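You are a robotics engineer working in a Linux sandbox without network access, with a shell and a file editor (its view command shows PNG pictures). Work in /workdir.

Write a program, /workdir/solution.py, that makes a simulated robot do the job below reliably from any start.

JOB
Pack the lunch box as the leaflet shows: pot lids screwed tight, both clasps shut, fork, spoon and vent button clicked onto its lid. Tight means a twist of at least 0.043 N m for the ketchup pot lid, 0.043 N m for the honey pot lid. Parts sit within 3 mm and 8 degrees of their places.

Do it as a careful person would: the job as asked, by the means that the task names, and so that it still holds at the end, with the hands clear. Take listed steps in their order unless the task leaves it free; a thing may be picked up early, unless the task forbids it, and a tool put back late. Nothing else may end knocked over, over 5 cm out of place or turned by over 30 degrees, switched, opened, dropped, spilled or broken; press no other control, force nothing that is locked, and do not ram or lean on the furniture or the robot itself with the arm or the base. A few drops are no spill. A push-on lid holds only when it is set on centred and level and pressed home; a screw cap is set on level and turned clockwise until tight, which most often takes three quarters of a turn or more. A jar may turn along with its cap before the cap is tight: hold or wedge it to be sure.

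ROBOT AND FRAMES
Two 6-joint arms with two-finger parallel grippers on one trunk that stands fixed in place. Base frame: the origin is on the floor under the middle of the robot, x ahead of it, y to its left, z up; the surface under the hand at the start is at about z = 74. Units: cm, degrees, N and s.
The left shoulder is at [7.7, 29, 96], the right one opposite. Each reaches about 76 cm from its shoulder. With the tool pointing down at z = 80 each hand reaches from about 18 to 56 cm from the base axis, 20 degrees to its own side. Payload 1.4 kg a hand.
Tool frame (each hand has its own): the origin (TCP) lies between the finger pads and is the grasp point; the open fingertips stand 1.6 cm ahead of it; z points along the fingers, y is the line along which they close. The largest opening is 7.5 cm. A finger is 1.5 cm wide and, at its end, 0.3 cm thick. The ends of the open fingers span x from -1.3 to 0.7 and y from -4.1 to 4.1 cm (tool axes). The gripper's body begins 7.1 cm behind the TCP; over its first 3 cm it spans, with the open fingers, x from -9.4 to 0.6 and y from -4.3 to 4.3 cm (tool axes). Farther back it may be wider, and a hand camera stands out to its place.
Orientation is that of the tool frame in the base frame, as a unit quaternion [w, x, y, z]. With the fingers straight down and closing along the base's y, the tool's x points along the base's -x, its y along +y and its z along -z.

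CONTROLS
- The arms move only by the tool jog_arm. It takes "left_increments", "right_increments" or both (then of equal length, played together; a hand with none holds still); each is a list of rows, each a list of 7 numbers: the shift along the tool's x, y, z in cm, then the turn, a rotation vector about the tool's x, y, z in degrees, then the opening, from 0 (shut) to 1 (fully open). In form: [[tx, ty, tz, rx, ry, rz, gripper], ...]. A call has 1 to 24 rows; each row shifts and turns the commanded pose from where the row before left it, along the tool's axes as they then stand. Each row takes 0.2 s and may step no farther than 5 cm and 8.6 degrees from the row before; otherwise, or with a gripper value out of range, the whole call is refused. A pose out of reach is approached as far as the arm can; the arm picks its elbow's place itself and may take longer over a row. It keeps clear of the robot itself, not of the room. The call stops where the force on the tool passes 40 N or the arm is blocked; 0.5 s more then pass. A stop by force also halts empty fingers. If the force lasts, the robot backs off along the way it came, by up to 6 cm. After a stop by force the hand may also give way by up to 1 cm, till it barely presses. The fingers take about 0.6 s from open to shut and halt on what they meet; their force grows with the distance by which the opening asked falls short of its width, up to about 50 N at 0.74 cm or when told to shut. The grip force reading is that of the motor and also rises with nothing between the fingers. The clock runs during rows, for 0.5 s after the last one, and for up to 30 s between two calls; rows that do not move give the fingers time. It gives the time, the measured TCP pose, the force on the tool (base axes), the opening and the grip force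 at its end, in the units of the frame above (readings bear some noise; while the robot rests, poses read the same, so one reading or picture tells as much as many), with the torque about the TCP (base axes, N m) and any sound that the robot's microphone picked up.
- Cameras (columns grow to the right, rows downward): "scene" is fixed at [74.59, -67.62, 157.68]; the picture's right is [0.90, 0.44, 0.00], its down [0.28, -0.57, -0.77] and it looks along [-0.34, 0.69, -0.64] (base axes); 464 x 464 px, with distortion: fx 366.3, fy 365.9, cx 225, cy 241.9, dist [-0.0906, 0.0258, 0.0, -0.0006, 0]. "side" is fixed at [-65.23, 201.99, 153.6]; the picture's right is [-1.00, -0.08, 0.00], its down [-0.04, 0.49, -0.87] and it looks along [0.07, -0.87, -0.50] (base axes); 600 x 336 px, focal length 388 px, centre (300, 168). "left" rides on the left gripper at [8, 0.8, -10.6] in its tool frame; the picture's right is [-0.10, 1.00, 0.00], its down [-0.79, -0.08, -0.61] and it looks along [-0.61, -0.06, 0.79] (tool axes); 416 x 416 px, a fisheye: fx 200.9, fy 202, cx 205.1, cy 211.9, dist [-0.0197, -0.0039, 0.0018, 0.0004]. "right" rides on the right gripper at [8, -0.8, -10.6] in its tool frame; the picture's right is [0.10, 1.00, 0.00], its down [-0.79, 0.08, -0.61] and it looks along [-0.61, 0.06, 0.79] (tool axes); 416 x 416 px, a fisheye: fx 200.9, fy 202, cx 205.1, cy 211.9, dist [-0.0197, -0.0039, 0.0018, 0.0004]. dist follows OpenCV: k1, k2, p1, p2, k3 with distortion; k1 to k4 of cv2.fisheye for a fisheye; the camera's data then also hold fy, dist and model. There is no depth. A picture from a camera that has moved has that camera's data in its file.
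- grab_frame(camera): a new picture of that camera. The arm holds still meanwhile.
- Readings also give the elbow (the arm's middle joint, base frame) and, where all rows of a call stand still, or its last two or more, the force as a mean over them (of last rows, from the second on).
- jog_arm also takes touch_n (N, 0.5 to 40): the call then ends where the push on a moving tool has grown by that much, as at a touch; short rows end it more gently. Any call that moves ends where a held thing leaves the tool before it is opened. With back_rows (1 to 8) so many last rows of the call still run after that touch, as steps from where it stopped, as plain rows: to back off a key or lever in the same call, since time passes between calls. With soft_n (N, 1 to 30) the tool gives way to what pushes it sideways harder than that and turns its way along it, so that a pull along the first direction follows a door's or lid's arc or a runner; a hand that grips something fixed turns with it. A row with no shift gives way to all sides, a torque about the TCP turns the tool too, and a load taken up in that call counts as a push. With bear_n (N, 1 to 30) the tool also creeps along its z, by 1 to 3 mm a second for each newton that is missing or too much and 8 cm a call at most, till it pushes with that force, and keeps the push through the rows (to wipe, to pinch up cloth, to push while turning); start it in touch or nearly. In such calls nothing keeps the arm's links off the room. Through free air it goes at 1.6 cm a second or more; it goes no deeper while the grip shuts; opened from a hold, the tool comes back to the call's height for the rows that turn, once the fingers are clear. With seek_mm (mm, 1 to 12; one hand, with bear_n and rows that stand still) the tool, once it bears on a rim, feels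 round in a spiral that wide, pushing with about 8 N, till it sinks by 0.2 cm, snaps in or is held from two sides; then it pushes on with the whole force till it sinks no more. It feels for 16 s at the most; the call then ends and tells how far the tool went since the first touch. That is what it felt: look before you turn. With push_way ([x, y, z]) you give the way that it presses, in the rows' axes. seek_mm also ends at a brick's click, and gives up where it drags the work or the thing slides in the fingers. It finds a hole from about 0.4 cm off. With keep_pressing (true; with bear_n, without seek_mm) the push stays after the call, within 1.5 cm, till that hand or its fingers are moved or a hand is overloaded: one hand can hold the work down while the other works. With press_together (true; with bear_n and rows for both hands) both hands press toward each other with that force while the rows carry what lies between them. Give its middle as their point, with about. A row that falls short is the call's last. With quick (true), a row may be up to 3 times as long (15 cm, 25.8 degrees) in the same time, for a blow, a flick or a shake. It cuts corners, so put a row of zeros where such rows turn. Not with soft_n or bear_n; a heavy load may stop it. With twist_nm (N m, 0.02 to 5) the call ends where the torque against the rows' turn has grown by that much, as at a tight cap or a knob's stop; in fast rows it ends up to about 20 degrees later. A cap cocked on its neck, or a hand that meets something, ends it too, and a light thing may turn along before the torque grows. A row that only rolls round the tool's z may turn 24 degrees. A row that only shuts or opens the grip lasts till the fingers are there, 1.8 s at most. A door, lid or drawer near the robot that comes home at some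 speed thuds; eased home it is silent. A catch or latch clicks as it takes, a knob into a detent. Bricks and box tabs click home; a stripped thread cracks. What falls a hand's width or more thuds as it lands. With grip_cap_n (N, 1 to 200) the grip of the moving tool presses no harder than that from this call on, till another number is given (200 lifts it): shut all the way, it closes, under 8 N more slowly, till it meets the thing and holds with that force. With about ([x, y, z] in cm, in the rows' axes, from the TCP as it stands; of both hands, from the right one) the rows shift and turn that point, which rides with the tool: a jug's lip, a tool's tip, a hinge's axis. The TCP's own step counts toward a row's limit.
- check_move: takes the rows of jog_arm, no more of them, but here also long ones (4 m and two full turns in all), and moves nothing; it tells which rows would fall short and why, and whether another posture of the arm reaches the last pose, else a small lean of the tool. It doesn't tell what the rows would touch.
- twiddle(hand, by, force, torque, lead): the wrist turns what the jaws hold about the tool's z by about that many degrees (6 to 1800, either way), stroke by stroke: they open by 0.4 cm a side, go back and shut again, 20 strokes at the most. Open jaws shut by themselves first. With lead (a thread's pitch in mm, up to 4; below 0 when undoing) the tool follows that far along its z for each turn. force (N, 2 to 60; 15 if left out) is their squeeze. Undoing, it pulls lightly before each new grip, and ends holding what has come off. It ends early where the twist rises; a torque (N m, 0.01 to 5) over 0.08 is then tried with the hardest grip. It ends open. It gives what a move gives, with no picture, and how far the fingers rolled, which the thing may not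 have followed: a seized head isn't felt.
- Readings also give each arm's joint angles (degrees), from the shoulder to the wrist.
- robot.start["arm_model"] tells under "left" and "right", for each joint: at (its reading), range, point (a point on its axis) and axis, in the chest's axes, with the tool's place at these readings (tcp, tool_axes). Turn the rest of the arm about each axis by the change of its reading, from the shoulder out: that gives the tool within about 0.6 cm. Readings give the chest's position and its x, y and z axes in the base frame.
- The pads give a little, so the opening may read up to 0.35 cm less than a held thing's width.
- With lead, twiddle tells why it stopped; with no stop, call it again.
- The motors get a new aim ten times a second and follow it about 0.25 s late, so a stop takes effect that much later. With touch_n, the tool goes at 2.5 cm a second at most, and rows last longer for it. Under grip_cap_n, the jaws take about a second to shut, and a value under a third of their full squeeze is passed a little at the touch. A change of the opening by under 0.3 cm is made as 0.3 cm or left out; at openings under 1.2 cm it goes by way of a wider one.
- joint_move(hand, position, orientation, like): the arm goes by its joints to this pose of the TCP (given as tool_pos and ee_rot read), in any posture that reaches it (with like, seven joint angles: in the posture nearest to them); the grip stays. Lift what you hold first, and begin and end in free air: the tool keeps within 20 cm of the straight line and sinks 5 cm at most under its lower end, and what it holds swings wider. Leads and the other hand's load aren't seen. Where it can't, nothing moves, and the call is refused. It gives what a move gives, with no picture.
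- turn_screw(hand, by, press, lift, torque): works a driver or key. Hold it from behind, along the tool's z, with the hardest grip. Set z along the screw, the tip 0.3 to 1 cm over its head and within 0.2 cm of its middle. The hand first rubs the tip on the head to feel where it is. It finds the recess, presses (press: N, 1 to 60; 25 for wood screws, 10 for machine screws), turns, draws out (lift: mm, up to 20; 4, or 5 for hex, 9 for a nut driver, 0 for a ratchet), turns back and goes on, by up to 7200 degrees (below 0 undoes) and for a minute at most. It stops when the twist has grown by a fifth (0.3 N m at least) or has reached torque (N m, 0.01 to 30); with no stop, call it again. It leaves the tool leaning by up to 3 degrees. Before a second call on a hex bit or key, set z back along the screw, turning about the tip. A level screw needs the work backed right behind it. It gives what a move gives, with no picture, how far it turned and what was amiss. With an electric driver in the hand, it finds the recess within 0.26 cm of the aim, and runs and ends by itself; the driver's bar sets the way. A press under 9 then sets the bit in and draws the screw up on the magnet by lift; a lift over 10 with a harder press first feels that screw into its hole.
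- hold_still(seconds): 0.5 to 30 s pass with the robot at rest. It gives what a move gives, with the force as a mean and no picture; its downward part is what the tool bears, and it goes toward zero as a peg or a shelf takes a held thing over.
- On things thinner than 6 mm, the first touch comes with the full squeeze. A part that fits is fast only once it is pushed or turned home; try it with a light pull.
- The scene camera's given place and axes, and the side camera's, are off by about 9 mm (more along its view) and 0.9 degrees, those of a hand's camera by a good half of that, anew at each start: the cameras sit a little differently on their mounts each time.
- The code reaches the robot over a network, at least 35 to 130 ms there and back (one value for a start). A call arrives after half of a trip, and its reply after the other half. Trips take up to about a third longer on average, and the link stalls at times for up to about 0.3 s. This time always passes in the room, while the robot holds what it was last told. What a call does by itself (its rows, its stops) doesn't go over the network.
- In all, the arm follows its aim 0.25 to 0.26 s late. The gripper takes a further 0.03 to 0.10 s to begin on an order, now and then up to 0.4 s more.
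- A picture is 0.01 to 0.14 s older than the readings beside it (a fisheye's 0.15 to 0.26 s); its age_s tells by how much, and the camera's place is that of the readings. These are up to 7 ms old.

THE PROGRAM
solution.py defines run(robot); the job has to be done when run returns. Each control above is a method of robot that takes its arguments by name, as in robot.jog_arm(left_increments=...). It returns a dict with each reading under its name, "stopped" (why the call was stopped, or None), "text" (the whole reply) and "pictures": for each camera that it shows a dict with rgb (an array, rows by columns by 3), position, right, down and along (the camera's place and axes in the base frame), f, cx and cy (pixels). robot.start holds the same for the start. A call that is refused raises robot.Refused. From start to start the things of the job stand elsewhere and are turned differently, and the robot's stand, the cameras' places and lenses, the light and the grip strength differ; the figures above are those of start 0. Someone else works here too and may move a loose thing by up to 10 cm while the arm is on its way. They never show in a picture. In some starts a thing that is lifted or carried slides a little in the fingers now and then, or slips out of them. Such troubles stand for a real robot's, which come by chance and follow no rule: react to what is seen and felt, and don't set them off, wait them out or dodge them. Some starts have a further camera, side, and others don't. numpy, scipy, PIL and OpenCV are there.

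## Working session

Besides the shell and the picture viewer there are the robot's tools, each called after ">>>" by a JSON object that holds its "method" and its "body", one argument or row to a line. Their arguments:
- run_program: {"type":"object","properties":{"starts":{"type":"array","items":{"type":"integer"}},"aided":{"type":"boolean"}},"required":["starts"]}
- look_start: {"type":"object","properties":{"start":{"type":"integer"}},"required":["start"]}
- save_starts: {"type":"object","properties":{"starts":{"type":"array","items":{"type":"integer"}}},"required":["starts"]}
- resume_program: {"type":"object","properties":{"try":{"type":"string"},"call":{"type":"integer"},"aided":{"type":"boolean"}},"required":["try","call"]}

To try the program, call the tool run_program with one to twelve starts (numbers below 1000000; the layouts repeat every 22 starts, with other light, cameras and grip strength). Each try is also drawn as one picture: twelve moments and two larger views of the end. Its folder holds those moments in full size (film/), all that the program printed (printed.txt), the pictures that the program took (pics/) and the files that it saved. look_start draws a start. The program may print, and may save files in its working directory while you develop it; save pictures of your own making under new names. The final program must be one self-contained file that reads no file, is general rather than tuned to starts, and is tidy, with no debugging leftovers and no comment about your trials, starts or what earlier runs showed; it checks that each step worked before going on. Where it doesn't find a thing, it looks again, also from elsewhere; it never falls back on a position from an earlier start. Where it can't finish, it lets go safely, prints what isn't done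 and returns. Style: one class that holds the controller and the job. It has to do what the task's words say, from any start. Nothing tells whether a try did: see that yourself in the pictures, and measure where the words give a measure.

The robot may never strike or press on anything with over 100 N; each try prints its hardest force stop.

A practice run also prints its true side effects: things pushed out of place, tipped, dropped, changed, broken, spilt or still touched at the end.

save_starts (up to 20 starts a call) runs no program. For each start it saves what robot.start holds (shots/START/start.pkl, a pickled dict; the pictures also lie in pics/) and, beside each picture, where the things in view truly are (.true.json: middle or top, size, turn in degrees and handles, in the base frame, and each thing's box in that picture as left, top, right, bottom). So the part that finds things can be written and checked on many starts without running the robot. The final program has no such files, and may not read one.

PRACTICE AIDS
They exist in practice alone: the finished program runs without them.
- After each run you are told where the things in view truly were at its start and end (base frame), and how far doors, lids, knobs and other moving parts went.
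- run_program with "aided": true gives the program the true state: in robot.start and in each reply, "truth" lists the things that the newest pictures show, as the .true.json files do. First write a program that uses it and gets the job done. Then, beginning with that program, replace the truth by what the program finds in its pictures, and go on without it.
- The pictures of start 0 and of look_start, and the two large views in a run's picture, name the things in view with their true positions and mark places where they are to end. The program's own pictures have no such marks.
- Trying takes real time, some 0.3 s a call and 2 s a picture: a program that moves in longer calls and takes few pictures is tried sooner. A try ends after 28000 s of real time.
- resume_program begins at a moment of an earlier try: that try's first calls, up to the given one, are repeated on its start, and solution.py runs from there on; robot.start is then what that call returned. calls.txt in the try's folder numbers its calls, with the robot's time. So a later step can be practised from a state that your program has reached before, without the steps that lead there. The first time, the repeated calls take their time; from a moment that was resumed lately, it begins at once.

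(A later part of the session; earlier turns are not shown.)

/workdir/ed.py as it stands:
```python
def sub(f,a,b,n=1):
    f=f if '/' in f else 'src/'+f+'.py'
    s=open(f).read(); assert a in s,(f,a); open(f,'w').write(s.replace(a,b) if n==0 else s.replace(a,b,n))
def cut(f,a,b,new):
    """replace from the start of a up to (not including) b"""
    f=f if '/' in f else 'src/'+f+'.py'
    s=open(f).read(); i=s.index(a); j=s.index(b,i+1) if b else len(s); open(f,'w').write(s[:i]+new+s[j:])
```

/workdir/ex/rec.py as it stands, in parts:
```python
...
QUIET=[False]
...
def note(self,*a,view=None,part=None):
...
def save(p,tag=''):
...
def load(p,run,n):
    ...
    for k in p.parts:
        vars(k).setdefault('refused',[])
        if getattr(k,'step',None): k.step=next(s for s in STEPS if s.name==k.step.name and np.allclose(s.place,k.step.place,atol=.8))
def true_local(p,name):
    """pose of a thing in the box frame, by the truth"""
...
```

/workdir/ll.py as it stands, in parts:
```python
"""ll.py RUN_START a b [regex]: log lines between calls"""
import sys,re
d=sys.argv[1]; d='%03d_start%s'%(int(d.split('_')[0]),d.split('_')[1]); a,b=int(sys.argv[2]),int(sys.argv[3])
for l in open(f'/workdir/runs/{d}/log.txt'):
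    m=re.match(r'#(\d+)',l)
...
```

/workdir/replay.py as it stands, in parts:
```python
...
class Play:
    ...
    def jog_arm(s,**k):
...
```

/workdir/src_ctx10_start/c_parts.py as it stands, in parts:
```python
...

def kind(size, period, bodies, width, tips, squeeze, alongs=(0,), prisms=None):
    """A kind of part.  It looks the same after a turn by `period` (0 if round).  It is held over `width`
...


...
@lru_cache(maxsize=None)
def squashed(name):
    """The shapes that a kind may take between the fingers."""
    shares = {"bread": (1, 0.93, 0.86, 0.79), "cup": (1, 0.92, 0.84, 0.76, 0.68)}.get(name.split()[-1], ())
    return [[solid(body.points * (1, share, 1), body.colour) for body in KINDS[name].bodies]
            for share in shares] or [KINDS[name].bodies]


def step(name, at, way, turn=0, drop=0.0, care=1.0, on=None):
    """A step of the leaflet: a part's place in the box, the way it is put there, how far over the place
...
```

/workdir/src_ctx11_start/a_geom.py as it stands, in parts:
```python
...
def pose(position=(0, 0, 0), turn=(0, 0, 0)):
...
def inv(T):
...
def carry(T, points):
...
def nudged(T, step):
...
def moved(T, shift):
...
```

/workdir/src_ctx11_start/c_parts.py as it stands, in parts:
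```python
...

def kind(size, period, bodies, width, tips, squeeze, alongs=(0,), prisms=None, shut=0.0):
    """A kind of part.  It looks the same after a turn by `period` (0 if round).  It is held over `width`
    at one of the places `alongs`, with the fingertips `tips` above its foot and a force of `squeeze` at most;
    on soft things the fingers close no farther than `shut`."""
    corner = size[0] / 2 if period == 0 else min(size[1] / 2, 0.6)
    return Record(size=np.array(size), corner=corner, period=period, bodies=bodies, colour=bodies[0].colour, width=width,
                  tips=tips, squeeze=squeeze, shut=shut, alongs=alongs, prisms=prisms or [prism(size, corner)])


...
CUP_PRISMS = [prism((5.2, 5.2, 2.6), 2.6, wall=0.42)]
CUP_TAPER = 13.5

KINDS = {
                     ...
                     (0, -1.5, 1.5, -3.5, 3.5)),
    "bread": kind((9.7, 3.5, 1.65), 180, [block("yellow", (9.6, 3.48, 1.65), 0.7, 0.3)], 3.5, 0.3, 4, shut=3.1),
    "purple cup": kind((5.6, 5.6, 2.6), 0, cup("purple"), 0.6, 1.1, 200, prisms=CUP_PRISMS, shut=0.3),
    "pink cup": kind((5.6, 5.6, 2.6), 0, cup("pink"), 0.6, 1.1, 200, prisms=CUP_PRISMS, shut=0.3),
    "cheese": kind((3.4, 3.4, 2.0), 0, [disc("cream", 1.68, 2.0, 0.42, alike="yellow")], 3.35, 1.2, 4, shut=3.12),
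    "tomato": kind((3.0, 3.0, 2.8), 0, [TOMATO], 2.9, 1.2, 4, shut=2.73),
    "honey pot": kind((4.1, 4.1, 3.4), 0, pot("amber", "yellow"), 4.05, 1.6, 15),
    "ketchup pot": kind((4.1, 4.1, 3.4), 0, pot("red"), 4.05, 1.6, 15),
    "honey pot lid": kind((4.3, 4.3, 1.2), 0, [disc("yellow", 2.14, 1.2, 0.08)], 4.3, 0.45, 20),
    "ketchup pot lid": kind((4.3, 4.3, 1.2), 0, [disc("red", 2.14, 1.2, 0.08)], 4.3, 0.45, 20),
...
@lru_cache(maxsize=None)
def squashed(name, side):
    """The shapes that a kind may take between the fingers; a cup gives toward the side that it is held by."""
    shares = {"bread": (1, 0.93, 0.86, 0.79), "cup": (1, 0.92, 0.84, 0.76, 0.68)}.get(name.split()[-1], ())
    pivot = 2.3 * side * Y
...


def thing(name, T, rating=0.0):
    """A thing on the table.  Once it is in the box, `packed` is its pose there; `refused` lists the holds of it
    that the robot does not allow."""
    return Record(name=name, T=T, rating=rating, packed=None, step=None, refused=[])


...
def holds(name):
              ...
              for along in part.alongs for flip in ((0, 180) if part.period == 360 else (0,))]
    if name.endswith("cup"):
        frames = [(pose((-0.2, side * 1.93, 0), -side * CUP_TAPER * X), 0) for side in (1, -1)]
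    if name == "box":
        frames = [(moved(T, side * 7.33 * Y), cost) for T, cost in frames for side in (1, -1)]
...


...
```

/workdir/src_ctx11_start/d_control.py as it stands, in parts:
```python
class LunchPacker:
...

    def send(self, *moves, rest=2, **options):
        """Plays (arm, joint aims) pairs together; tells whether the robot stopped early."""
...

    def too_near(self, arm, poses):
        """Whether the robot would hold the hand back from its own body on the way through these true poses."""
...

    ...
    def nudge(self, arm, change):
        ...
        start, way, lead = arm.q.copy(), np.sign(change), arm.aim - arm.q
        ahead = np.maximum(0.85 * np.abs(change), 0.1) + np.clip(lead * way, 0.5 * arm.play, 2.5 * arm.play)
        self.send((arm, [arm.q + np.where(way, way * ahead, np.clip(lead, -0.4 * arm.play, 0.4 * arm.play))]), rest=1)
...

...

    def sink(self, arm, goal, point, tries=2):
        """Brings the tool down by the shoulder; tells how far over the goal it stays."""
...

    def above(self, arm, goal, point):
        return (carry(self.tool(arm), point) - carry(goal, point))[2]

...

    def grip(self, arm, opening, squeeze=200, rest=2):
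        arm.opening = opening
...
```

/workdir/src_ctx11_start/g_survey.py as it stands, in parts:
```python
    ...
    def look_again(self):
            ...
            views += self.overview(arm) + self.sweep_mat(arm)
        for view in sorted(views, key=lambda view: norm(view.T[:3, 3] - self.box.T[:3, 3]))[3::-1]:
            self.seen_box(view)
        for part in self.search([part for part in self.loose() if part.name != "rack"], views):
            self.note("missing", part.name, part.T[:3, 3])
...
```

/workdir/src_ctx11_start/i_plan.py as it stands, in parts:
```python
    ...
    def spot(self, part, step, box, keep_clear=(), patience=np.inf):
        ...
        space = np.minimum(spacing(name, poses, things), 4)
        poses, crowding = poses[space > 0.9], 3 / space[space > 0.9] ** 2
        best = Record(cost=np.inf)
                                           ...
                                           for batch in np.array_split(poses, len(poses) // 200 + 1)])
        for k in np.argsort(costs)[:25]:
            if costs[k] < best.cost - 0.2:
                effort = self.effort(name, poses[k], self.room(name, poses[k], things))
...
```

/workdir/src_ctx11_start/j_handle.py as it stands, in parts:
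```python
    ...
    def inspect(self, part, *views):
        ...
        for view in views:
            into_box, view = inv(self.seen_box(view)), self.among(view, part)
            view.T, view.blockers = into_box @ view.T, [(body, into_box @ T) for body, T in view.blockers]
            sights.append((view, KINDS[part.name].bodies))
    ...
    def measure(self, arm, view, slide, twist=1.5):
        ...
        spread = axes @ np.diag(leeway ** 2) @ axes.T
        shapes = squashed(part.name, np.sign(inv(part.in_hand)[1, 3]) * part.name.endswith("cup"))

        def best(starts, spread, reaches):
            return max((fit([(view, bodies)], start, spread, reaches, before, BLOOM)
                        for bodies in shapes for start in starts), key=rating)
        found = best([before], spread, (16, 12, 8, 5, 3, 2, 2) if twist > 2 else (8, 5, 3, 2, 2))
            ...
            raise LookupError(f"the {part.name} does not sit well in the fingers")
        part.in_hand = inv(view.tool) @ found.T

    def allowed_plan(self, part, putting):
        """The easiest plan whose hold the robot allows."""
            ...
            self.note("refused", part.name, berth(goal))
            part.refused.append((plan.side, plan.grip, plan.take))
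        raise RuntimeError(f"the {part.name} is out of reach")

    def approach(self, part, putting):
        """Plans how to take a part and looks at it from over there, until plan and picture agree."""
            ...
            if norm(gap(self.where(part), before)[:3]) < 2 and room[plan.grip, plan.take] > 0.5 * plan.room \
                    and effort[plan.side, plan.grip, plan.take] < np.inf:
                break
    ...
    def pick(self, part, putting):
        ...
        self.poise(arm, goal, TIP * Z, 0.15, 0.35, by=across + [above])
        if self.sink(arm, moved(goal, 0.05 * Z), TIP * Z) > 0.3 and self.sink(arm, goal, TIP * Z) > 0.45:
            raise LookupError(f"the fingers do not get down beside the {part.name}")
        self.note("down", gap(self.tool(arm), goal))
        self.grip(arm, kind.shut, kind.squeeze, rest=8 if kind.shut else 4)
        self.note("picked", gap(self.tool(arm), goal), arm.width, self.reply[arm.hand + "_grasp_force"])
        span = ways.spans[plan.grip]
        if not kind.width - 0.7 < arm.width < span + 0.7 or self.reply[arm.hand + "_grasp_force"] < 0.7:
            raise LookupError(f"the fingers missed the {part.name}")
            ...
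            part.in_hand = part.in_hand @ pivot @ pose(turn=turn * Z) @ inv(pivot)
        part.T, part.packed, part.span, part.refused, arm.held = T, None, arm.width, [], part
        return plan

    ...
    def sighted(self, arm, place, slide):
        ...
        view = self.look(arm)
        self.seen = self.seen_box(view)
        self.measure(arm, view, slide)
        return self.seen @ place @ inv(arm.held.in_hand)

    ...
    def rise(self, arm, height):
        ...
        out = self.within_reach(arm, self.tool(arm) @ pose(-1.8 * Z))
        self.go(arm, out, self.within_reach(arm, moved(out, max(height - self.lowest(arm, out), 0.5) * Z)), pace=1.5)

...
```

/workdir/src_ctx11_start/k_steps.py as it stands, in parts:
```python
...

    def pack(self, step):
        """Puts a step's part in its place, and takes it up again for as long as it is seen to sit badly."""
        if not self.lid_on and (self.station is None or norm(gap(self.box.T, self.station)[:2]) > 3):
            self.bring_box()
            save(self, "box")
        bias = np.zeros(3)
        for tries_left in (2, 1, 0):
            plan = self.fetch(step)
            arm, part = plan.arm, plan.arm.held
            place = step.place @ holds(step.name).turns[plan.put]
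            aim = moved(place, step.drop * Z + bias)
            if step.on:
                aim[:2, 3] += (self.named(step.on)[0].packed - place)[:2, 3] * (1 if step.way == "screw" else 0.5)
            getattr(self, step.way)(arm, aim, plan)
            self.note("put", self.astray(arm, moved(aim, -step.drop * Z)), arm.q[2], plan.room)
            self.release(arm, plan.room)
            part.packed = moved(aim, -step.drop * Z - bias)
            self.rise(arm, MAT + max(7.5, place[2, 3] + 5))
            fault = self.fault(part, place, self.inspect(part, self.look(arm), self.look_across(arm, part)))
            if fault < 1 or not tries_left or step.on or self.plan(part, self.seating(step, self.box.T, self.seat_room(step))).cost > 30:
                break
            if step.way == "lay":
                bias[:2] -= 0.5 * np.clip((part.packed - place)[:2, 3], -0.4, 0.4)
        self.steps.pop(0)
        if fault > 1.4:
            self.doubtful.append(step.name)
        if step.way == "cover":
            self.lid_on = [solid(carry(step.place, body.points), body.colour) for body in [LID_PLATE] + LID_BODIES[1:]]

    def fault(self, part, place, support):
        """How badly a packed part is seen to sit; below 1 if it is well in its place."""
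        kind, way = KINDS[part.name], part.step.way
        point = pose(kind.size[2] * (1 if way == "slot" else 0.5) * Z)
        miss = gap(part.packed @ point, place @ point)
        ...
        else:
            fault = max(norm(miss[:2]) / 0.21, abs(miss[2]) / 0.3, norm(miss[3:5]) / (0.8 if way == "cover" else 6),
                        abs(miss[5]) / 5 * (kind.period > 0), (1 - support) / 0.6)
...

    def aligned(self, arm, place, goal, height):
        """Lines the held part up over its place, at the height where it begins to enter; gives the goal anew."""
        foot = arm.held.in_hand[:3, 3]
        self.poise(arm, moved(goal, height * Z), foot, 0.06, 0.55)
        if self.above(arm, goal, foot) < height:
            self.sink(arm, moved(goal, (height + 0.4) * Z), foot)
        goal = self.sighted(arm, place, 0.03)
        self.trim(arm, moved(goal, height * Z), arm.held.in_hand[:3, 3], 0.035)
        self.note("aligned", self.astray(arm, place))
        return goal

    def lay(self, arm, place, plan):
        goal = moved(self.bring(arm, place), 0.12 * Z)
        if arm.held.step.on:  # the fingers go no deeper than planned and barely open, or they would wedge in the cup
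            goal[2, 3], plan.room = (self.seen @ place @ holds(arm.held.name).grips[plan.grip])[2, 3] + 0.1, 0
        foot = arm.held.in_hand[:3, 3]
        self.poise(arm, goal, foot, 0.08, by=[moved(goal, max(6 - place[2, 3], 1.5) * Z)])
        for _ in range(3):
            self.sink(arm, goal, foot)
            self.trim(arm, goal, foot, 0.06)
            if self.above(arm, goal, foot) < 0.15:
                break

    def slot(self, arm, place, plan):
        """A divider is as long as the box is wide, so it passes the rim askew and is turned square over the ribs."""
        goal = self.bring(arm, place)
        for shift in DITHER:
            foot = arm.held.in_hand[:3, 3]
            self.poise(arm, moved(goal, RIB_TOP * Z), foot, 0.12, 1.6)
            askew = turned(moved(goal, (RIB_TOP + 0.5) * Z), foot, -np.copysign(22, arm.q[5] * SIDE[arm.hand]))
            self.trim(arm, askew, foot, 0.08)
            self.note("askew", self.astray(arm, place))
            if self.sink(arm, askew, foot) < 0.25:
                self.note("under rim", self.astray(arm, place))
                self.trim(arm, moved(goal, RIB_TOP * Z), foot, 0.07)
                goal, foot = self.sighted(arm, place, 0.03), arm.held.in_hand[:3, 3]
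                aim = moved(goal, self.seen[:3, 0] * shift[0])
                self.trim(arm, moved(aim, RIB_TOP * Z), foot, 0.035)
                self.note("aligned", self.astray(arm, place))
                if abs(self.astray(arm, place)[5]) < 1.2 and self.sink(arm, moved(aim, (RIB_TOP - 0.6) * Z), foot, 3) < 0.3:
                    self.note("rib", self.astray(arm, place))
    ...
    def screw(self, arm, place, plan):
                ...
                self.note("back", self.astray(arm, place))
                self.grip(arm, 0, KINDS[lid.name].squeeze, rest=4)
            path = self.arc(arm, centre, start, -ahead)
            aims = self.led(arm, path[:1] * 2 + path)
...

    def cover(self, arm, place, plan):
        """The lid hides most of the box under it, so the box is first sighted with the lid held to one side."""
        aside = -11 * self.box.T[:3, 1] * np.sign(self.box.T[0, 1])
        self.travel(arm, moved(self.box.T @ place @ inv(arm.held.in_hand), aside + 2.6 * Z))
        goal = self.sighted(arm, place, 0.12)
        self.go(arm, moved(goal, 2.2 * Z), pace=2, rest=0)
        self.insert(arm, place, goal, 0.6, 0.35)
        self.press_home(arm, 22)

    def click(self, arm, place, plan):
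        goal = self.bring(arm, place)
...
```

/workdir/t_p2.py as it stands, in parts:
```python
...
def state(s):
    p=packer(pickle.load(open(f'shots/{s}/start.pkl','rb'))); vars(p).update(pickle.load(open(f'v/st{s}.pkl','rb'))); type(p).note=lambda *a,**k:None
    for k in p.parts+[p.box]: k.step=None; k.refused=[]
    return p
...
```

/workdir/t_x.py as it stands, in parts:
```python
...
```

```bash
cd /workdir && cat > /tmp/p1.py <<'E'
from ed import *
C,D,J,K,L,I,G='src/c_parts.py','src/d_control.py','src/j_handle.py','src/k_steps.py','src/l_job.py','src/i_plan.py','src/g_survey.py'
sub(C,'alongs=(0,), prisms=None, shut=0.0):','alongs=(0,), prisms=None):')
sub(C,'''and a force of `squeeze` at most;
    on soft things the fingers close no farther than `shut`."""''','''and a force of `squeeze` at most."""''')
sub(C,'squeeze=squeeze, shut=shut, ','squeeze=squeeze, ')
sub(C,'3.5, 0.3, 4, shut=3.1)','3.5, 0.3, 1.5)')
sub(C,'0.6, 1.1, 200, prisms=CUP_PRISMS, shut=0.3)','0.6, 1.1, 20, prisms=CUP_PRISMS)',0)
sub(C,'3.35, 1.2, 4, shut=3.12)','3.35, 1.2, 1.5)')
sub(C,'2.9, 1.2, 4, shut=2.73)','2.9, 1.2, 1)')
sub(C,'(1, 0.92, 0.84, 0.76, 0.68)','(1, 0.9, 0.8, 0.72, 0.64, 0.56)')
sub(C,'4.3, 0.45, 20)','4.3, 0.45, 24)',0)
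sub(C,'''    """A thing on the table.  Once it is in the box, `packed` is its pose there; `refused` lists the holds of it
    that the robot does not allow."""
    return Record(name=name, T=T, rating=rating, packed=None, step=None, refused=[])''','''    """A thing on the table.  Once it has been put in the box, `packed` is its pose there and `fault` how badly
    it sits; `refused` lists the holds of it that the robot does not allow."""
    return Record(name=name, T=T, rating=rating, packed=None, fault=np.inf, puts=0, step=None, refused=[])''')
cut(D,'    def send(self','    def too_near','''    def send(self, *moves, rest=2, alarms=4, **options):
        """Plays (arm, joint aims) pairs together; tells whether the robot stopped early.

        Where the robot reports that the held thing has left, the fingers are shut anew to feel whether it has.
        """
        plans = [(arm, self.rows(arm, aims)) for arm, aims in moves]
        count = max(len(rows) for _, rows in plans) + rest
        for first in range(0, count, 24):
            self.read(self.robot.jog_arm(**options, **{
                arm.hand + "_increments": [row + [float(np.clip(arm.opening / WIDEST, 0, 1))]
                                           for row in (rows + [[0.0] * 6] * count)[first:min(first + 24, count)]]
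                for arm, rows in plans}))
            stopped = self.reply["stopped"] or "out of reach" in self.reply["text"]
            for arm, aims in moves:
                if stopped:
                    arm.aim, arm.moves = arm.q.copy(), 0
                if arm.held and not arm.opening and arm.width < arm.held.narrowest:
                    self.lose(arm)
                if "left the tool" in str(stopped) and alarms:
                    self.send((arm, []), rest=5, alarms=0)
                    ahead = aims[np.argmin(norm(np.subtract(aims, arm.q))):] if len(aims) else []
                    return self.send((arm, ahead), rest=rest, alarms=alarms - 1, **options)
            if stopped:
                return True
        return False

''')
cut(D,'    def grip(self',None,'''    def grip(self, arm, opening, rest=2, **options):
        """Eases the joints and moves the fingers."""
        arm.opening = opening
        return self.send((arm, [arm.q]), rest=rest, **options)

    def clutch(self, arm, part):
        """Shuts the fingers on a part, as gently as it needs, and waits until they bear on it."""
        squeeze = KINDS[part.name].squeeze
        for _ in range(3):
            self.grip(arm, 0, 5, grip_cap_n=squeeze)
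            if self.reply[arm.hand + "_grasp_force"] > 0.35 * squeeze:
                return
''')
# handling
sub(J,'''        part.in_hand = inv(view.tool) @ found.T

''','''        trust = (1, 0, 1, 0, 1, 0) if part.name.endswith("cup") else 1  # a squashed cup misleads across the fingers
        part.in_hand = nudged(part.in_hand, gap(inv(view.tool) @ found.T, part.in_hand) * trust)

''')
cut(J,'    def allowed_plan','    def approach','''    def permitted(self, part, plan):
        """Whether the robot lets the hand take a part as planned; notes it if not."""
        goal = self.where(part) @ holds(part.name).tools[plan.grip, plan.take]
        if berth(goal) < 4 and self.too_near(plan.arm, [moved(goal, HOVER * Z), goal, moved(goal, (-0.6, 0, -0.2))]):
            self.note("refused", part.name, berth(goal))
            part.refused.append((plan.side, plan.grip, plan.take))
            return False
        return True

    def allowed_plan(self, part, putting):
        """The easiest plan whose hold the robot allows."""
        for _ in range(80):
            plan = self.plan(part, putting)
            if plan.cost == np.inf:
                break
            if self.permitted(part, plan):
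                return plan
        raise RuntimeError(f"the {part.name} is out of reach")

''')
sub(J,'and effort[plan.side, plan.grip, plan.take] < np.inf:','and effort[plan.side, plan.grip, plan.take] < np.inf and self.permitted(part, plan):')
sub(J,'''            raise LookupError(f"the fingers do not get down''','''            part.refused.append((plan.side, plan.grip, plan.take))
            raise LookupError(f"the fingers do not get down''')
sub(J,'self.sink(arm, goal, TIP * Z) > 0.45','self.sink(arm, goal, TIP * Z, 3) > 0.45')
sub(J,'''        self.grip(arm, kind.shut, kind.squeeze, rest=8 if kind.shut else 4)
''','''        self.clutch(arm, part)
''')
sub(J,'"_grasp_force"] < 0.7:','"_grasp_force"] < 0.35:')
sub(J,'''        part.T, part.packed, part.span, part.refused, arm.held = T, None, arm.width, [], part
''','''        width = min(arm.width, kind.width)
        part.T, part.packed, part.fault, part.refused, arm.held = T, None, np.inf, [], part
        part.narrowest = max(0.45 * width, width - 0.7)
''')
sub(J,'''            into_box, view = inv(self.seen_box(view)), self.among(view, part)
''','''            self.seen = self.seen_box(view)
            into_box, view = inv(self.seen), self.among(view, part)
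''')
sub(J,'''max(height - self.lowest(arm, out), 0.5) * Z)), pace=1.5)''','''max(height - self.lowest(arm, out), 0.5) * Z)), pace=1.5,
                grip_cap_n=200)''')
# steps
cut(K,'    def pack(self','    def fault','''    def pack(self, step):
        """Puts a step's part in its place, and takes it up again for as long as it is seen to sit badly."""
        while True:
            part, _, cost = self.choose(step)
            if part.packed is not None and (part.fault < 1 or part.puts > 3 or step.on and part.puts or cost > 30):
                break
            if not self.lid_on and (self.station is None or norm(gap(self.box.T, self.station)[:2]) > 3 or cost > 30):
                self.bring_box()
                save(self, "box")
            self.put(step)
        self.steps.pop(0)
        if part.fault > 1.4:
            self.doubtful.append(step.name)
        if step.way == "cover":
            self.lid_on = [solid(carry(step.place, body.points), body.colour) for body in [LID_PLATE] + LID_BODIES[1:]]

    def put(self, step):
        """Brings a step's part to its place, lets go and looks how it sits."""
        plan = self.fetch(step)
        arm, part = plan.arm, plan.arm.held
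        place = step.place @ holds(step.name).turns[plan.put]
        aim = place.copy()
        if step.on:
            aim[:2, 3] += (self.named(step.on)[0].packed - place)[:2, 3] * (1 if step.way == "screw" else 0.5)
        getattr(self, step.way)(arm, moved(aim, step.drop * Z), plan)
        if arm.held:
            self.note("put", self.astray(arm, aim), arm.q[2], plan.room)
            self.release(arm, plan.room)
        part.packed, part.puts = aim, part.puts + 1
        self.rise(arm, MAT + max(7.5, place[2, 3] + 5))
        part.fault = self.fault(part, place, self.inspect(part, self.look(arm), self.look_across(arm, part)))

''')
sub(K,'norm(miss[:2]) / 0.21, abs(miss[2]) / 0.3, norm(miss[3:5]) / (0.8 if way == "cover" else 6)','norm(miss[:2]) / 0.22, abs(miss[2]) / 0.33, norm(miss[3:5]) / (1.1 if way == "cover" else 6)')
cut(K,'    def aligned','    def slot','''    def aligned(self, arm, place, goal, height):
        """Lines the held part up over its place, at the height where it begins to enter; gives the goal anew."""
        foot = arm.held.in_hand[:3, 3]
        self.poise(arm, moved(goal, height * Z), foot, 0.06, 0.55)
        if self.above(arm, goal, foot) < height:
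            self.sink(arm, moved(goal, (height + 0.4) * Z), foot)
        if arm.held.name == "box lid":  # held square, it would hide the box
            self.trim(arm, self.askew(arm, moved(goal, height * Z), 32), foot, 0.2)
        goal = self.sighted(arm, place, 0.03)
        self.trim(arm, moved(goal, height * Z), arm.held.in_hand[:3, 3], 0.035)
        self.note("aligned", self.astray(arm, place))
        return goal

    @staticmethod
    def askew(arm, T, angle):
        """Tool pose T turned about the held part, the way that eases the wrist."""
        return turned(T, arm.held.in_hand[:3, 3], -np.copysign(angle, arm.q[5] * SIDE[arm.hand]))

    def lay(self, arm, place, plan):
        """Stands the part down and lets go; shifts it for as long as it is then seen beside its place."""
        part, goal = arm.held, self.bring(arm, place)
        if part.step.on:  # the fingers go no deeper than planned and barely open, or they would wedge in the cup
            goal[2, 3], plan.room = (self.seen @ place @ holds(part.name).grips[plan.grip])[2, 3] + 0.1, 0
        foot = part.in_hand[:3, 3]
        self.poise(arm, goal, foot, 0.06, by=[moved(goal, max(6 - place[2, 3], 1.5) * Z)])
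        self.sink(arm, moved(goal, (0.05 if part.step.drop else -0.2) * Z), foot, 4)
        for _ in range(0 if part.step.drop else 3):
            self.note("laid", self.astray(arm, place))
            self.release(arm, plan.room)
            part.packed = place
            self.inspect(part, self.look(arm))
            miss = gap(part.packed, place)
            self.note("lies", miss, *true_local(self, part.name))
            if norm(miss[:2]) < 0.15 and abs(miss[5]) < 3.5:
                return
            part.in_hand = inv(self.tool(arm)) @ self.seen @ part.packed
            self.clutch(arm, part)
            part.T, part.packed, arm.held = self.where(part), None, part
            goal, foot = self.seen @ place @ inv(part.in_hand), part.in_hand[:3, 3]
            self.sink(arm, moved(goal, 0.5 * Z), foot, 3)
            self.trim(arm, goal, foot, 0.04)
            self.sink(arm, moved(goal, -0.05 * Z), foot, 4)

''')
sub(K,'askew = turned(moved(goal, (RIB_TOP + 0.5) * Z), foot, -np.copysign(22, arm.q[5] * SIDE[arm.hand]))','askew = self.askew(arm, moved(goal, (RIB_TOP + 0.5) * Z), 22)')
sub(K,'''                self.grip(arm, 0, KINDS[lid.name].squeeze, rest=4)
''','''                self.clutch(arm, lid)
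''')
cut(K,'    def cover','    def click','''    def cover(self, arm, place, plan):
        """The lid hides the box under it, so the box is first sighted with the lid held to one side."""
        aside = -11 * self.box.T[:3, 1] * np.sign(self.box.T[0, 1])
        self.travel(arm, moved(self.box.T @ place @ inv(arm.held.in_hand), aside + 2.6 * Z))
        goal = self.sighted(arm, place, 0.12)
        self.go(arm, moved(goal, 2.2 * Z), pace=2, rest=0)
        self.insert(arm, place, goal, 0.7, 0.3)
        self.press_home(arm, 22)

''')
sub(I,'poses[space > 0.9], 3 / space[space > 0.9] ** 2','poses[space > 0.6], 3 / space[space > 0.6] ** 2')
sub(I,'''        for k in np.argsort(costs)[:25]:
            if costs[k] < best.cost - 0.2:''','''        for rank, k in enumerate(np.argsort(costs)[:100]):
            if costs[k] < best.cost - 0.2 and (rank < 25 or best.cost == np.inf):''')
sub(G,'''        for view in sorted(views, key=lambda view: norm(view.T[:3, 3] - self.box.T[:3, 3]))[3::-1]:''','''        spot = self.spot_box(views)
        if spot is not None:
            spot = pose(spot[:3, 3], (heading(self.box.T) + wrapped(heading(spot) - heading(self.box.T), 180)) * Z)
            if norm(gap(spot, self.box.T) / (3, 3, 1, 1, 1, 8)) > 1:
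                self.box.T = spot
                self.loosen_box()
        for view in sorted(views, key=lambda view: norm(view.T[:3, 3] - self.box.T[:3, 3]))[3::-1]:''')
E
python3 /tmp/p1.py; grep -n "def wrapped" -A3 src/a_geom.py; grep -n "\.span\b\|\.shut\b" src/*.py; sed -i "s/vars(k).setdefault('refused',\[\])/vars(k).setdefault('refused',[]); vars(k).setdefault('fault',0 if k.packed is not None else np.inf); vars(k).setdefault('puts',0)/" ex/rec.py; ls ex
```

```text
83:def wrapped(angle, period=360):
84-    return (angle + period / 2) % period - period / 2
85-
86-
all.py
base.py
e1.py
e10.py
e11.py
e12.py
e13.py
e14.py
e2.py
e3.py
e4.py
e5.py
e6.py
e7.py
e8.py
e9.py
g1.py
g2.py
probe2.py
rec.py
```

```bash
cd /workdir && cat > /tmp/p2.py <<'E'
from ed import *
G='src/g_survey.py'
cut(G,'        spot = self.spot_box(views)\n        if spot is not None','        for part in self.search([part for part in self.loose()','''        nearest = sorted(views, key=lambda view: norm(view.T[:3, 3] - self.box.T[:3, 3]))[:4]
        spot = self.spot_box(views) if self.sight_box(nearest[0]) is None else None
        if spot is not None:
            self.box.T = pose(spot[:3, 3], (heading(self.box.T) + wrapped(heading(spot) - heading(self.box.T), 180)) * Z)
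            self.loosen_box()
        for view in nearest:
            self.seen_box(view)
''')
E
python3 /tmp/p2.py; cat > ex/r.py <<'E'
@guarded
def run(p):
    QUIET[0]=True; load(p,'RUN',NN); p.read(p.robot.start); p.resume(True)
E
cat > mkr.sh <<'E'
#!/bin/bash
# mkr.sh RUN N : build a resume program
sed "s/RUN/$1/; s/NN/$2/" ex/r.py > /tmp/r.py; ./build.py /tmp/r.py
E
chmod +x mkr.sh; ./mkr.sh 040_start2 283; head -3 runs/046*/calls.txt; ls runs | tail -8
```

```text
2251 lines
1 3.6 s jog_arm
2 5.5 s jog_arm
3 5.5 s grab_frame
040_start3
040_start9
041_start0
042_start2
043_start0
044_start3
045_start2
046_start2
```

>>> {"method": "resume_program", "body": {
  "try": "040_start2",
  "call": 283,
  "aided": true
}}

```text
start 2: the program ran to its end; ended at 996 s after 328 calls; force stops 4, the hardest at 40 N; side effects: none; picture: runs/047_start2/film.png
truly, at the start (base frame, cm): lunch box middle [59.4, -14.5, 77.6], turned -90.0 degrees; divider middle [59.7, -34.8, 77.5], turned -90.0 degrees; divider middle [59.7, -39.2, 77.5], turned -90.0 degrees; ice pack middle [67.8, -45.4, 75.5], turned 77.0 degrees; egg bread finger middle [42.7, -39.8, 75.6], turned -87.0 degrees; egg bread finger middle [38.1, -49.5, 75.6], turned -82.0 degrees; pink snack cup middle [38.4, -23.5, 76.1], turned 117.0 degrees; purple snack cup middle [33.4, -31.4, 75.9], turned -177.0 degrees; cherry tomato middle [47.4, -32.9, 76.2], turned -90.0 degrees; round cheese middle [52.7, -29.6, 75.8], turned -98.0 degrees; ketchup pot middle [37.6, 15.7, 76.5], turned 65.0 degrees; honey pot middle [34.7, 0.1, 76.5], turned -83.0 degrees; lunch box lid middle [56.6, 16.8, 76.2], turned 83.0 degrees; ketchup pot lid middle [41.7, 7.4, 75.4], turned 59.0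 degrees; honey pot lid middle [36.0, 23.8, 75.0], turned -149.0 degrees; lunch fork middle [47.2, -6.4, 75.3], turned -90.0 degrees
truly, at the end (base frame, cm): lunch box middle [46.9, -12.7, 77.6], turned -91.0 degrees; divider middle [47.0, -8.8, 77.4], turned -91.0 degrees; divider middle [46.8, -16.6, 77.4], turned -91.0 degrees; ice pack middle [46.9, -4.9, 75.9], turned -90.0 degrees; egg bread finger middle [46.9, -4.8, 79.0], turned -90.0 degrees; egg bread finger middle [47.1, -4.8, 77.4], turned -90.0 degrees; pink snack cup middle [41.3, -32.8, 76.1], turned 84.0 degrees; purple snack cup middle [44.6, -13.4, 76.5], turned -111.0 degrees; cherry tomato middle [47.4, -32.9, 76.2], turned -90.0 degrees; round cheese middle [52.7, -29.6, 75.8], turned -98.0 degrees; ketchup pot middle [37.6, 15.7, 76.5], turned 65.0 degrees; honey pot middle [34.7, 0.1, 76.5], turned -83.0 degrees; lunch box lid middle [56.6, 16.8, 76.2], turned 83.0 degrees; ketchup pot lid middle [41.6, 7.4, 75.4], turned 59.0 degrees; honey pot lid middle [36.0, 23.8, 75.1], turned -149.0 degrees; lunch fork middle [41.2, -44.1, 75.3], turned 179.0 degrees
Trying again: the purple cup is not in its place.
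Trying again: the purple cup is not in its place.
Trying again: the purple cup is not in its place.
Trying again: the purple cup is not in its place.
Trying again: the purple cup is not in its place.
Trying again: the purple cup is not in its place.
Not done: purple cup, pink cup, cheese, tomato, honey pot, ketchup pot, honey pot lid, ketchup pot lid, box lid, vent button, spoon, fork, clasps
```

```bash
cd /workdir && python3 ll.py 47_2 283 400 | cut -c1-165 | head -50; python3 t_x.py 047_start2 14 40 right | cut -c1-150
```

```text
#284 PLAN purple cup right 0.24 15.18 1.50
#287 locate purple cup [-.06 -.15 .10 -3.56 .31 2.39] 16.68 0.87 0.27
#295 down [0.16 .08 .13 .06 .09 .32]
#296 !! [] stopped in row 6 (right hand): the force on the tool passed its limit at 40 N (the readings are from after the
#296 picked [0.12 -.17 .39 -.75 .19 .12] 0.30 21.80
#300 measure purple cup [-.10 .11 -.10 1.45 .19 1.41] 0.94 0.45
#308 laid [-.09 .36 -.08 .46 -.26 .07]
#310 inspect purple cup [0.18 -.20 -.00 .04 .07 .16] 0.92 0.28 (0.95, 212.98)
#310 lies [0.18 -.20 -.00 .04 .07 .16] [0.27 -3.80 .40 -6.00 .00]
#326 laid [0.10 -.26 .07 -.10 .21 -.10]
#328 inspect purple cup [-.19 -.11 .01 .01 .01 -.78] 0.86 0.31 (0.96, 209.57)
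#328 lies [-.19 -.11 .01 .01 .01 -.78] [-.14 -3.70 .40 -19.0 .00]
#343 !! [] stopped in row 2 (right hand): the force on the tool passed its limit at 40 N (the readings are from after the
#344 !! [] stopped in row 2 (right hand): the force on the tool passed its limit at 40 N (the readings are from after the
#345 laid [0.32 1.42 -.11 3.24 -.43 .16]
#347 inspect purple cup [-.00 -.01 .00 -.00 .00 .00] 0.00 0.66 (0.94, 247.79)
#347 TROUBLE the purple cup is not in its place inspect:1673 < lay:1960 < put:1892 < pack:1877 < attempt:2170
#397 missing purple cup [42.7 -12.5 75.2]
#397 PLAN purple cup right 0.33 15.18 1.22
#399 inspect purple cup [0.05 .31 -.00 -.01 -.00 -.42] 0.06 0.31 (0.95, 257.30)
#399 TROUBLE the purple cup is not in its place inspect:1673 < locate:1647 < approach:1746 < pick:1755 < fetch:1862
14 jog_ [4] [32.73, -34.64, 81.55] [-15.9   4.8 141.1  14.7  74.8 -20.7] 0.3 21.8 [0.8, -0.1, -3.5] 
15 jog_ [24] [45.49, -12.98, 84.6] [ 23.5  52.8  58.6  74.   78.7 -51.7] 0.3 21.6 [-3.9, -1.4, 0.9] 
16 jog_ [2] [45.48, -12.98, 84.61] [ 23.5  52.7  58.6  74.   78.7 -51.7] 0.3 21.8 [-3.5, -0.5, 0.6] 
17 grab [5] None [0 0] None None None 
18 jog_ [7] [45.89, -13.1, 78.66] [ 23.1  56.2  65.8  62.2  78.8 -51.1] 0.3 21.7 [-0.1, 1.6, 1.8] 
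19 jog_ [2] [45.86, -13.11, 78.66] [ 23.1  56.2  65.8  62.4  78.8 -51.4] 0.3 22.0 [-2.5, -1.2, 0.8] 
20 jog_ [2] [45.84, -13.06, 78.66] [ 23.2  56.2  65.8  62.4  78.8 -51.4] 0.3 21.0 [-1.5, -0.4, -0.9] 
21 jog_ [2] [45.74, -13.09, 78.66] [ 23.2  56.2  65.8  62.5  78.7 -51.4] 0.3 21.7 [-3.7, -1.7, 0.1] 
22 jog_ [2] [45.62, -13.09, 78.33] [ 23.3  56.7  65.8  62.5  78.8 -51.4] 0.3 21.5 [-3.0, -1.2, 1.0] 
23 jog_ [2] [45.63, -13.09, 78.03] [ 23.3  57.1  65.8  62.2  78.8 -51.3] 0.3 22.0 [0.0, 0.1, 0.9] 
24 jog_ [2] [45.79, -13.04, 78.02] [ 23.3  57.2  65.6  62.1  78.9 -51.4] 0.3 19.7 [-2.5, -1.1, 1.3] 
25 jog_ [2] [45.88, -13.07, 78.01] [ 23.3  57.2  65.6  61.9  79.  -51.5] 0.37 23.7 [-1.1, -0.3, 0.7] 
26 jog_ [3] [45.76, -13.16, 77.97] [ 23.2  57.2  65.8  62.   79.1 -51.3] 1.84 0.1 [0.9, 0.4, -0.4] 
27 grab [5] None [0 0] None None None 
28 jog_ [20, 6] [45.49, -13.19, 77.99] [ 23.3  57.1  65.9  62.4  79.  -51. ] 0.3 23.8 [-1.6, -0.4, -0.4] 
29 jog_ [2] [45.52, -13.2, 78.07] [ 23.2  57.1  65.8  62.4  79.  -51. ] 0.3 23.4 [4.7, 1.3, -1.3] 
30 jog_ [2] [45.76, -13.12, 78.68] [ 23.2  56.2  65.8  62.5  79.  -51. ] 0.3 23.8 [7.0, 2.8, -2.2] 
31 jog_ [2] [45.67, -13.14, 78.6] [ 23.3  56.3  65.9  62.6  79.  -51. ] 0.3 23.3 [-2.2, -1.7, 0.4] 
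32 jog_ [2] [45.99, -12.96, 78.59] [ 23.3  56.3  65.8  61.9  78.9 -51. ] 0.3 23.7 [2.7, 0.3, -0.1] 
33 jog_ [2] [45.96, -12.99, 78.58] [ 23.2  56.3  65.8  61.9  78.9 -51. ] 0.3 22.8 [-5.1, -3.1, -0.2] 
34 jog_ [2] [45.98, -13.0, 78.58] [ 23.2  56.3  65.8  61.9  78.9 -51. ] 0.3 23.3 [-4.2, -2.1, -0.2] 
35 jog_ [2] [45.98, -13.0, 78.58] [ 23.2  56.3  65.8  61.9  78.9 -51. ] 0.3 22.9 [-5.1, -1.6, 0.7] 
36 jog_ [2] [45.99, -13.0, 78.58] [ 23.2  56.3  65.8  61.9  78.9 -51. ] 0.3 22.8 [-4.6, -1.5, 0.1] 
37 jog_ [2] [45.99, -13.0, 78.58] [ 23.2  56.3  65.8  61.9  78.9 -51. ] 0.3 23.8 [-4.6, -2.1, 0.1] 
38 jog_ [2] [45.99, -12.99, 78.58] [ 23.2  56.3  65.7  61.9  78.9 -51. ] 0.3 23.2 [-4.9, -1.7, -0.5] 
39 jog_ [2] [46.0, -12.99, 78.58] [ 23.2  56.4  65.7  61.9  78.9 -51. ] 0.3 23.4 [-3.7, -1.4, 0.1] 
40 jog_ [2] [46.02, -13.02, 78.56] [ 23.2  56.4  65.7  61.9  78.9 -51. ] 0.3 23.3 [-1.2, 0.5, -0.1] 
```

```bash
cd /workdir && cat > /tmp/p3.py <<'E'
from ed import *
C,D,J,K,L,I,G='src/c_parts.py','src/d_control.py','src/j_handle.py','src/k_steps.py','src/l_job.py','src/i_plan.py','src/g_survey.py'
sub(C,'0.6, 1.1, 20, prisms=CUP_PRISMS)','5.5, 1.95, 4, prisms=CUP_PRISMS)',0)
sub(C,'CUP_TAPER = 13.5\n','')
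cut(C,'def squashed','def thing','''def squashed(name):
    """The shapes that a kind may take between the fingers."""
    shares = (1, 0.94, 0.88, 0.82) if name == "bread" or name.endswith("cup") else ()
    return [[solid(body.points * (1, share, 1), body.colour) for body in KINDS[name].bodies]
            for share in shares] or [KINDS[name].bodies]


''')
sub(C,'''    if name.endswith("cup"):
        frames = [(pose((-0.2, side * 1.93, 0), -side * CUP_TAPER * X), 0) for side in (1, -1)]
''','')
sub(J,'''        shapes = squashed(part.name, np.sign(inv(part.in_hand)[1, 3]) * part.name.endswith("cup"))
''','')
sub(J,'for bodies in shapes for start in starts','for bodies in squashed(part.name) for start in starts')
sub(J,'''        trust = (1, 0, 1, 0, 1, 0) if part.name.endswith("cup") else 1  # a squashed cup misleads across the fingers
        part.in_hand = nudged(part.in_hand, gap(inv(view.tool) @ found.T, part.in_hand) * trust)
''','''        part.in_hand = inv(view.tool) @ found.T
''')
sub(D,'0.5 * arm.play, 2.5 * arm.play)','0.5 * arm.play, 2.5 * arm.play + 0.5)')
cut(D,'    def sink','    def above','''    def sink(self, arm, goal, point, tries=2, give=np.inf):
        """Brings the tool down by the shoulder, until the joints beyond it give way by that many degrees;
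        tells how far over the goal it stays."""
        start = arm.q.copy()
        for _ in range(tries):
            change, J = self.shortfall(arm, goal, point)
            if -0.2 < -change[1] * J[2, 1] < 0.07 or np.abs(arm.q - start)[2:5].max() > give:
                break
            self.nudge(arm, change * (0, 1, 0, 0, 0, 0))
        return self.above(arm, goal, point)

''')
sub(K,'self.sink(arm, moved(goal, (0.05 if part.step.drop else -0.2) * Z), foot, 4)','self.sink(arm, goal, foot, 4, 0.22)')
sub(K,'self.sink(arm, moved(goal, -0.05 * Z), foot, 4)\n\n','self.sink(arm, goal, foot, 4, 0.22)\n\n')
E
python3 /tmp/p3.py; cat > t_x2.py <<'E'
from t_pl import *
p=st('040_start2',283)
for tips in (1.8,1.95,2.1):
  for w in (5.5,5.64):
    for n in ('purple cup','pink cup'):
        KINDS[n].tips=tips; KINDS[n].width=w; holds.cache_clear(); s=[s for s in dev.STEPS if s.name==n][0]; r=p.seat_room(s); h=holds(n)
        sq=np.where(h.square)[0]; print(tips,w,n,[(round(180-lean(h.grips[g])),int(r[g].argmax()*15),round(float(r[g].max()),2),int((r[g]>.1).sum())) for g in sq[2:8]],p.seating(s,p.box.T,r).min((1,2)).round(1))
E
python3 t_x2.py
```

```text
1.8 5.5 purple cup [(7, 90, 0.05, 0), (0, 90, 0.18, 1), (7, 90, 0.18, 2), (14, 90, 0.05, 0), (21, 90, 0.05, 0), (28, 90, 0.05, 0)] [inf  1.]
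1.8 5.5 pink cup [(7, 270, 0.05, 0), (0, 270, 0.18, 1), (7, 270, 0.18, 2), (14, 90, 0.05, 0), (21, 270, 0.05, 0), (28, 270, 0.05, 0)] [inf 1.1]
1.8 5.64 purple cup [(7, 90, 0.0, 0), (0, 90, 0.13, 1), (7, 90, 0.13, 2), (14, 90, 0.0, 0), (21, 90, 0.0, 0), (28, 90, 0.0, 0)] [inf 1.3]
1.8 5.64 pink cup [(7, 270, 0.0, 0), (0, 270, 0.13, 1), (7, 90, 0.13, 2), (14, 90, 0.0, 0), (21, 90, 0.0, 0), (28, 270, 0.0, 0)] [inf 1.4]
1.95 5.5 purple cup [(7, 90, 0.05, 0), (0, 90, 0.18, 1), (7, 270, 0.18, 2), (14, 90, 0.18, 2), (21, 270, 0.05, 0), (28, 90, 0.05, 0)] [inf  1.]
1.95 5.5 pink cup [(7, 270, 0.05, 0), (0, 270, 0.18, 1), (7, 90, 0.18, 2), (14, 90, 0.18, 2), (21, 90, 0.05, 0), (28, 90, 0.05, 0)] [inf 1.1]
1.95 5.64 purple cup [(7, 90, 0.0, 0), (0, 90, 0.13, 1), (7, 90, 0.13, 2), (14, 90, 0.13, 2), (21, 90, 0.0, 0), (28, 270, 0.0, 0)] [inf 1.3]
1.95 5.64 pink cup [(7, 270, 0.0, 0), (0, 270, 0.13, 1), (7, 90, 0.13, 2), (14, 90, 0.13, 2), (21, 270, 0.0, 0), (28, 90, 0.0, 0)] [inf 1.4]
2.1 5.5 purple cup [(7, 90, 0.05, 0), (0, 90, 0.18, 2), (7, 90, 0.18, 2), (14, 90, 0.18, 2), (21, 270, 0.18, 2), (28, 90, 0.05, 0)] [inf  1.]
2.1 5.5 pink cup [(7, 270, 0.05, 0), (0, 90, 0.18, 2), (7, 90, 0.18, 2), (14, 270, 0.18, 2), (21, 90, 0.18, 2), (28, 90, 0.05, 0)] [3.6 1.1]
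2.1 5.64 purple cup [(7, 90, 0.0, 0), (0, 90, 0.13, 2), (7, 90, 0.13, 2), (14, 90, 0.13, 2), (21, 90, 0.13, 2), (28, 90, 0.0, 0)] [inf 1.3]
2.1 5.64 pink cup [(7, 270, 0.0, 0), (0, 90, 0.13, 2), (7, 270, 0.13, 2), (14, 90, 0.13, 2), (21, 90, 0.13, 2), (28, 90, 0.0, 0)] [3.9 1.4]
```

```bash
cd /workdir && sed -i 's/5.5, 1.95, 4, prisms=CUP_PRISMS/5.6, 2.05, 4, prisms=CUP_PRISMS/' src/c_parts.py && sed -i "s/k.step=None; k.refused=\[\]/k.step=None; k.refused=[]; k.fault=np.inf; k.puts=0/" t_p2.py && (python3 t_p2.py 0 1 2 3 4 5 6 7 8 9 10 > /tmp/a.txt & python3 t_p2.py 11 12 13 14 15 16 17 18 19 20 21 > /tmp/b.txt; wait; cat /tmp/a.txt /tmp/b.txt | cut -c1-190)
```

```text
0 51,2>40,2,-66 spoon 0 fork 1 pink  2 tomat 1 box l0.1 | kepl>6 t9 34/37 1
1 55,-9>40,-10,-78 spoon 1 fork 3 honey 1 ketch 2 chees 3 box r0.3 | icp>9 t17 41/54 41/53 2
2 59,-15>46,-12,-90 spoon 2 fork 3 pink  2 box r0.5 | icp>14 hopl>6 bol>14 t34 52/67 53/67 53/69 54/154 4
3 49,-8>40,-6,-66 spoon 1 fork 1 box r0.2 | icp>11 kepl>6 t10 32/36 1
4 53,3>40,0,-78 spoon 0 fork 2 honey 1 ketch 2 tomat 1 box l0.3 | t9 33/36 1
5 54,-16>43,-12,114 spoon 2 fork 2 chees 2 box r0.3 | bol>7 t10 34/32 1
6 54,-4>40,2,-78 spoon 1 fork 1 honey 2 ketch 3 box r0.6 | icp:5 t10 34/39 1
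7 55,-7>42,-12,114 spoon 1 fork 2 chees 2 tomat 2 box r0.6 | icp:5 bol>10 t11 42/44 1
8 55,-13>42,-2,-78 spoon 1 fork 4 honey 1 ketch 5 box r0.2 | icp>7 kepl:6 t9 42/53 1
9 52,-10>42,-6,114 spoon 1 fork 1 chees 2 vent  1 box r0.2 | t9 28/29 1
10 55,-6>40,-4,-90 spoon 1 fork 2 chees 1 vent  1 box r0.3 | t10 31/33 1
11 55,-4>40,-4,-90 fork 3 pink  2 honey 2 ketch 2 vent  1 box r0.6 | icp>7 kepl:4 sp>5 t11 42/52 1
12 50,-5>40,-2,-66 spoon 0 fork 2 vent  3 box r0.2 | kep>5 t8 34/35 1
13 52,1>40,2,-102 spoon 0 fork 1 tomat 1 box l0.6 | icp:4 br:4 puc:4 kepl>6 t8 40/40 1
14 55,3>43,0,-66 spoon 0 fork 1 tomat 2 box l0.9 | icp:4 t8 38/36 1
15 55,-4>40,2,-90 spoon 1 fork 1 pink  3 ketch 3 honey 2 vent  2 box r0.8 | icp>11 t24 44/58 45/59 46/60 3
16 53,-9>40,-6,-90 spoon 1 fork 2 pink  3 ketch 5 vent  1 box r0.2 | t12 30/40 1
17 55,0>43,0,66 spoon 2 fork 1 vent  1 box r1.6 | icp>23 t23 42/60 44/139 44/53 3
18 54,3>40,-4,-114 spoon 1 fork 3 purpl 3 pink  4 ketch 1 tomat 1 box l0.8 | t10 38/49 1
19 55,9>43,4,-66 spoon 1 fork 1 purpl 2 pink  4 ketch 4 tomat 2 box l0.2 | icp:4 t41 42/150 42/150 43/265 43/341 7
20 54,1>42,0,-66 spoon 1 fork 2 pink  2 ketch 4 box l0.9 | icp:4 t9 35/41 1
21 50,0>40,0,90 spoon 2 fork 1 chees 1 box l0.2 | puc>7 t7 33/34 1
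```

```bash
cd /workdir; ./mkr.sh 040_start2 283
```

```text
2247 lines
```

>>> {"method": "resume_program", "body": {
  "try": "040_start2",
  "call": 283,
  "aided": true
}}

```text
start 2: the program ran to its end; ended at 1431 s after 587 calls; force stops 0; side effects: none; picture: runs/048_start2/film.png
truly, at the start (base frame, cm): lunch box middle [59.4, -14.5, 77.6], turned -90.0 degrees; divider middle [59.7, -34.8, 77.5], turned -90.0 degrees; divider middle [59.7, -39.2, 77.5], turned -90.0 degrees; ice pack middle [67.8, -45.4, 75.5], turned 77.0 degrees; egg bread finger middle [42.7, -39.8, 75.6], turned -87.0 degrees; egg bread finger middle [38.1, -49.5, 75.6], turned -82.0 degrees; pink snack cup middle [38.4, -23.5, 76.1], turned 117.0 degrees; purple snack cup middle [33.4, -31.4, 75.9], turned -177.0 degrees; cherry tomato middle [47.4, -32.9, 76.2], turned -90.0 degrees; round cheese middle [52.7, -29.6, 75.8], turned -98.0 degrees; ketchup pot middle [37.6, 15.7, 76.5], turned 65.0 degrees; honey pot middle [34.7, 0.1, 76.5], turned -83.0 degrees; lunch box lid middle [56.6, 16.8, 76.2], turned 83.0 degrees; ketchup pot lid middle [41.7, 7.4, 75.4], turned 59.0 degrees; honey pot lid middle [36.0, 23.8, 75.0], turned -149.0 degrees; lunch fork middle [47.2, -6.4, 75.3], turned -90.0 degrees
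truly, at the end (base frame, cm): lunch box middle [46.8, -12.7, 77.6], turned -91.0 degrees; divider middle [46.9, -8.8, 77.4], turned -91.0 degrees; divider middle [46.6, -16.6, 77.4], turned -91.0 degrees; egg bread finger middle [46.8, -4.8, 79.0], turned -91.0 degrees; pink snack cup middle [50.4, -12.7, 76.5], turned 85.0 degrees; purple snack cup middle [43.2, -12.6, 76.5], turned 179.0 degrees; cherry tomato middle [50.5, -12.6, 77.0], turned 15.0 degrees; round cheese middle [43.3, -12.6, 76.6], turned -36.0 degrees; ketchup pot middle [50.1, -20.5, 76.9], turned -136.0 degrees; honey pot middle [42.9, -20.4, 76.9], turned 134.0 degrees; lunch box lid middle [46.7, -12.6, 81.4], turned -91.0 degrees; ketchup pot lid middle [50.1, -20.5, 78.3], turned -179.0 degrees; honey pot lid middle [42.9, -20.4, 78.3], turned 51.0 degrees; lunch fork middle [51.1, -12.7, 81.6], turned -91.0 degrees; lunch spoon middle [42.3, -12.5, 81.6], turned -91.0 degrees; vent button middle [46.9, -4.6, 81.7], turned 10.0 degrees
Trying again: the pink cup has slipped out of the fingers.
Trying again: the fingers missed the pink cup.
The lunch box is packed.
```

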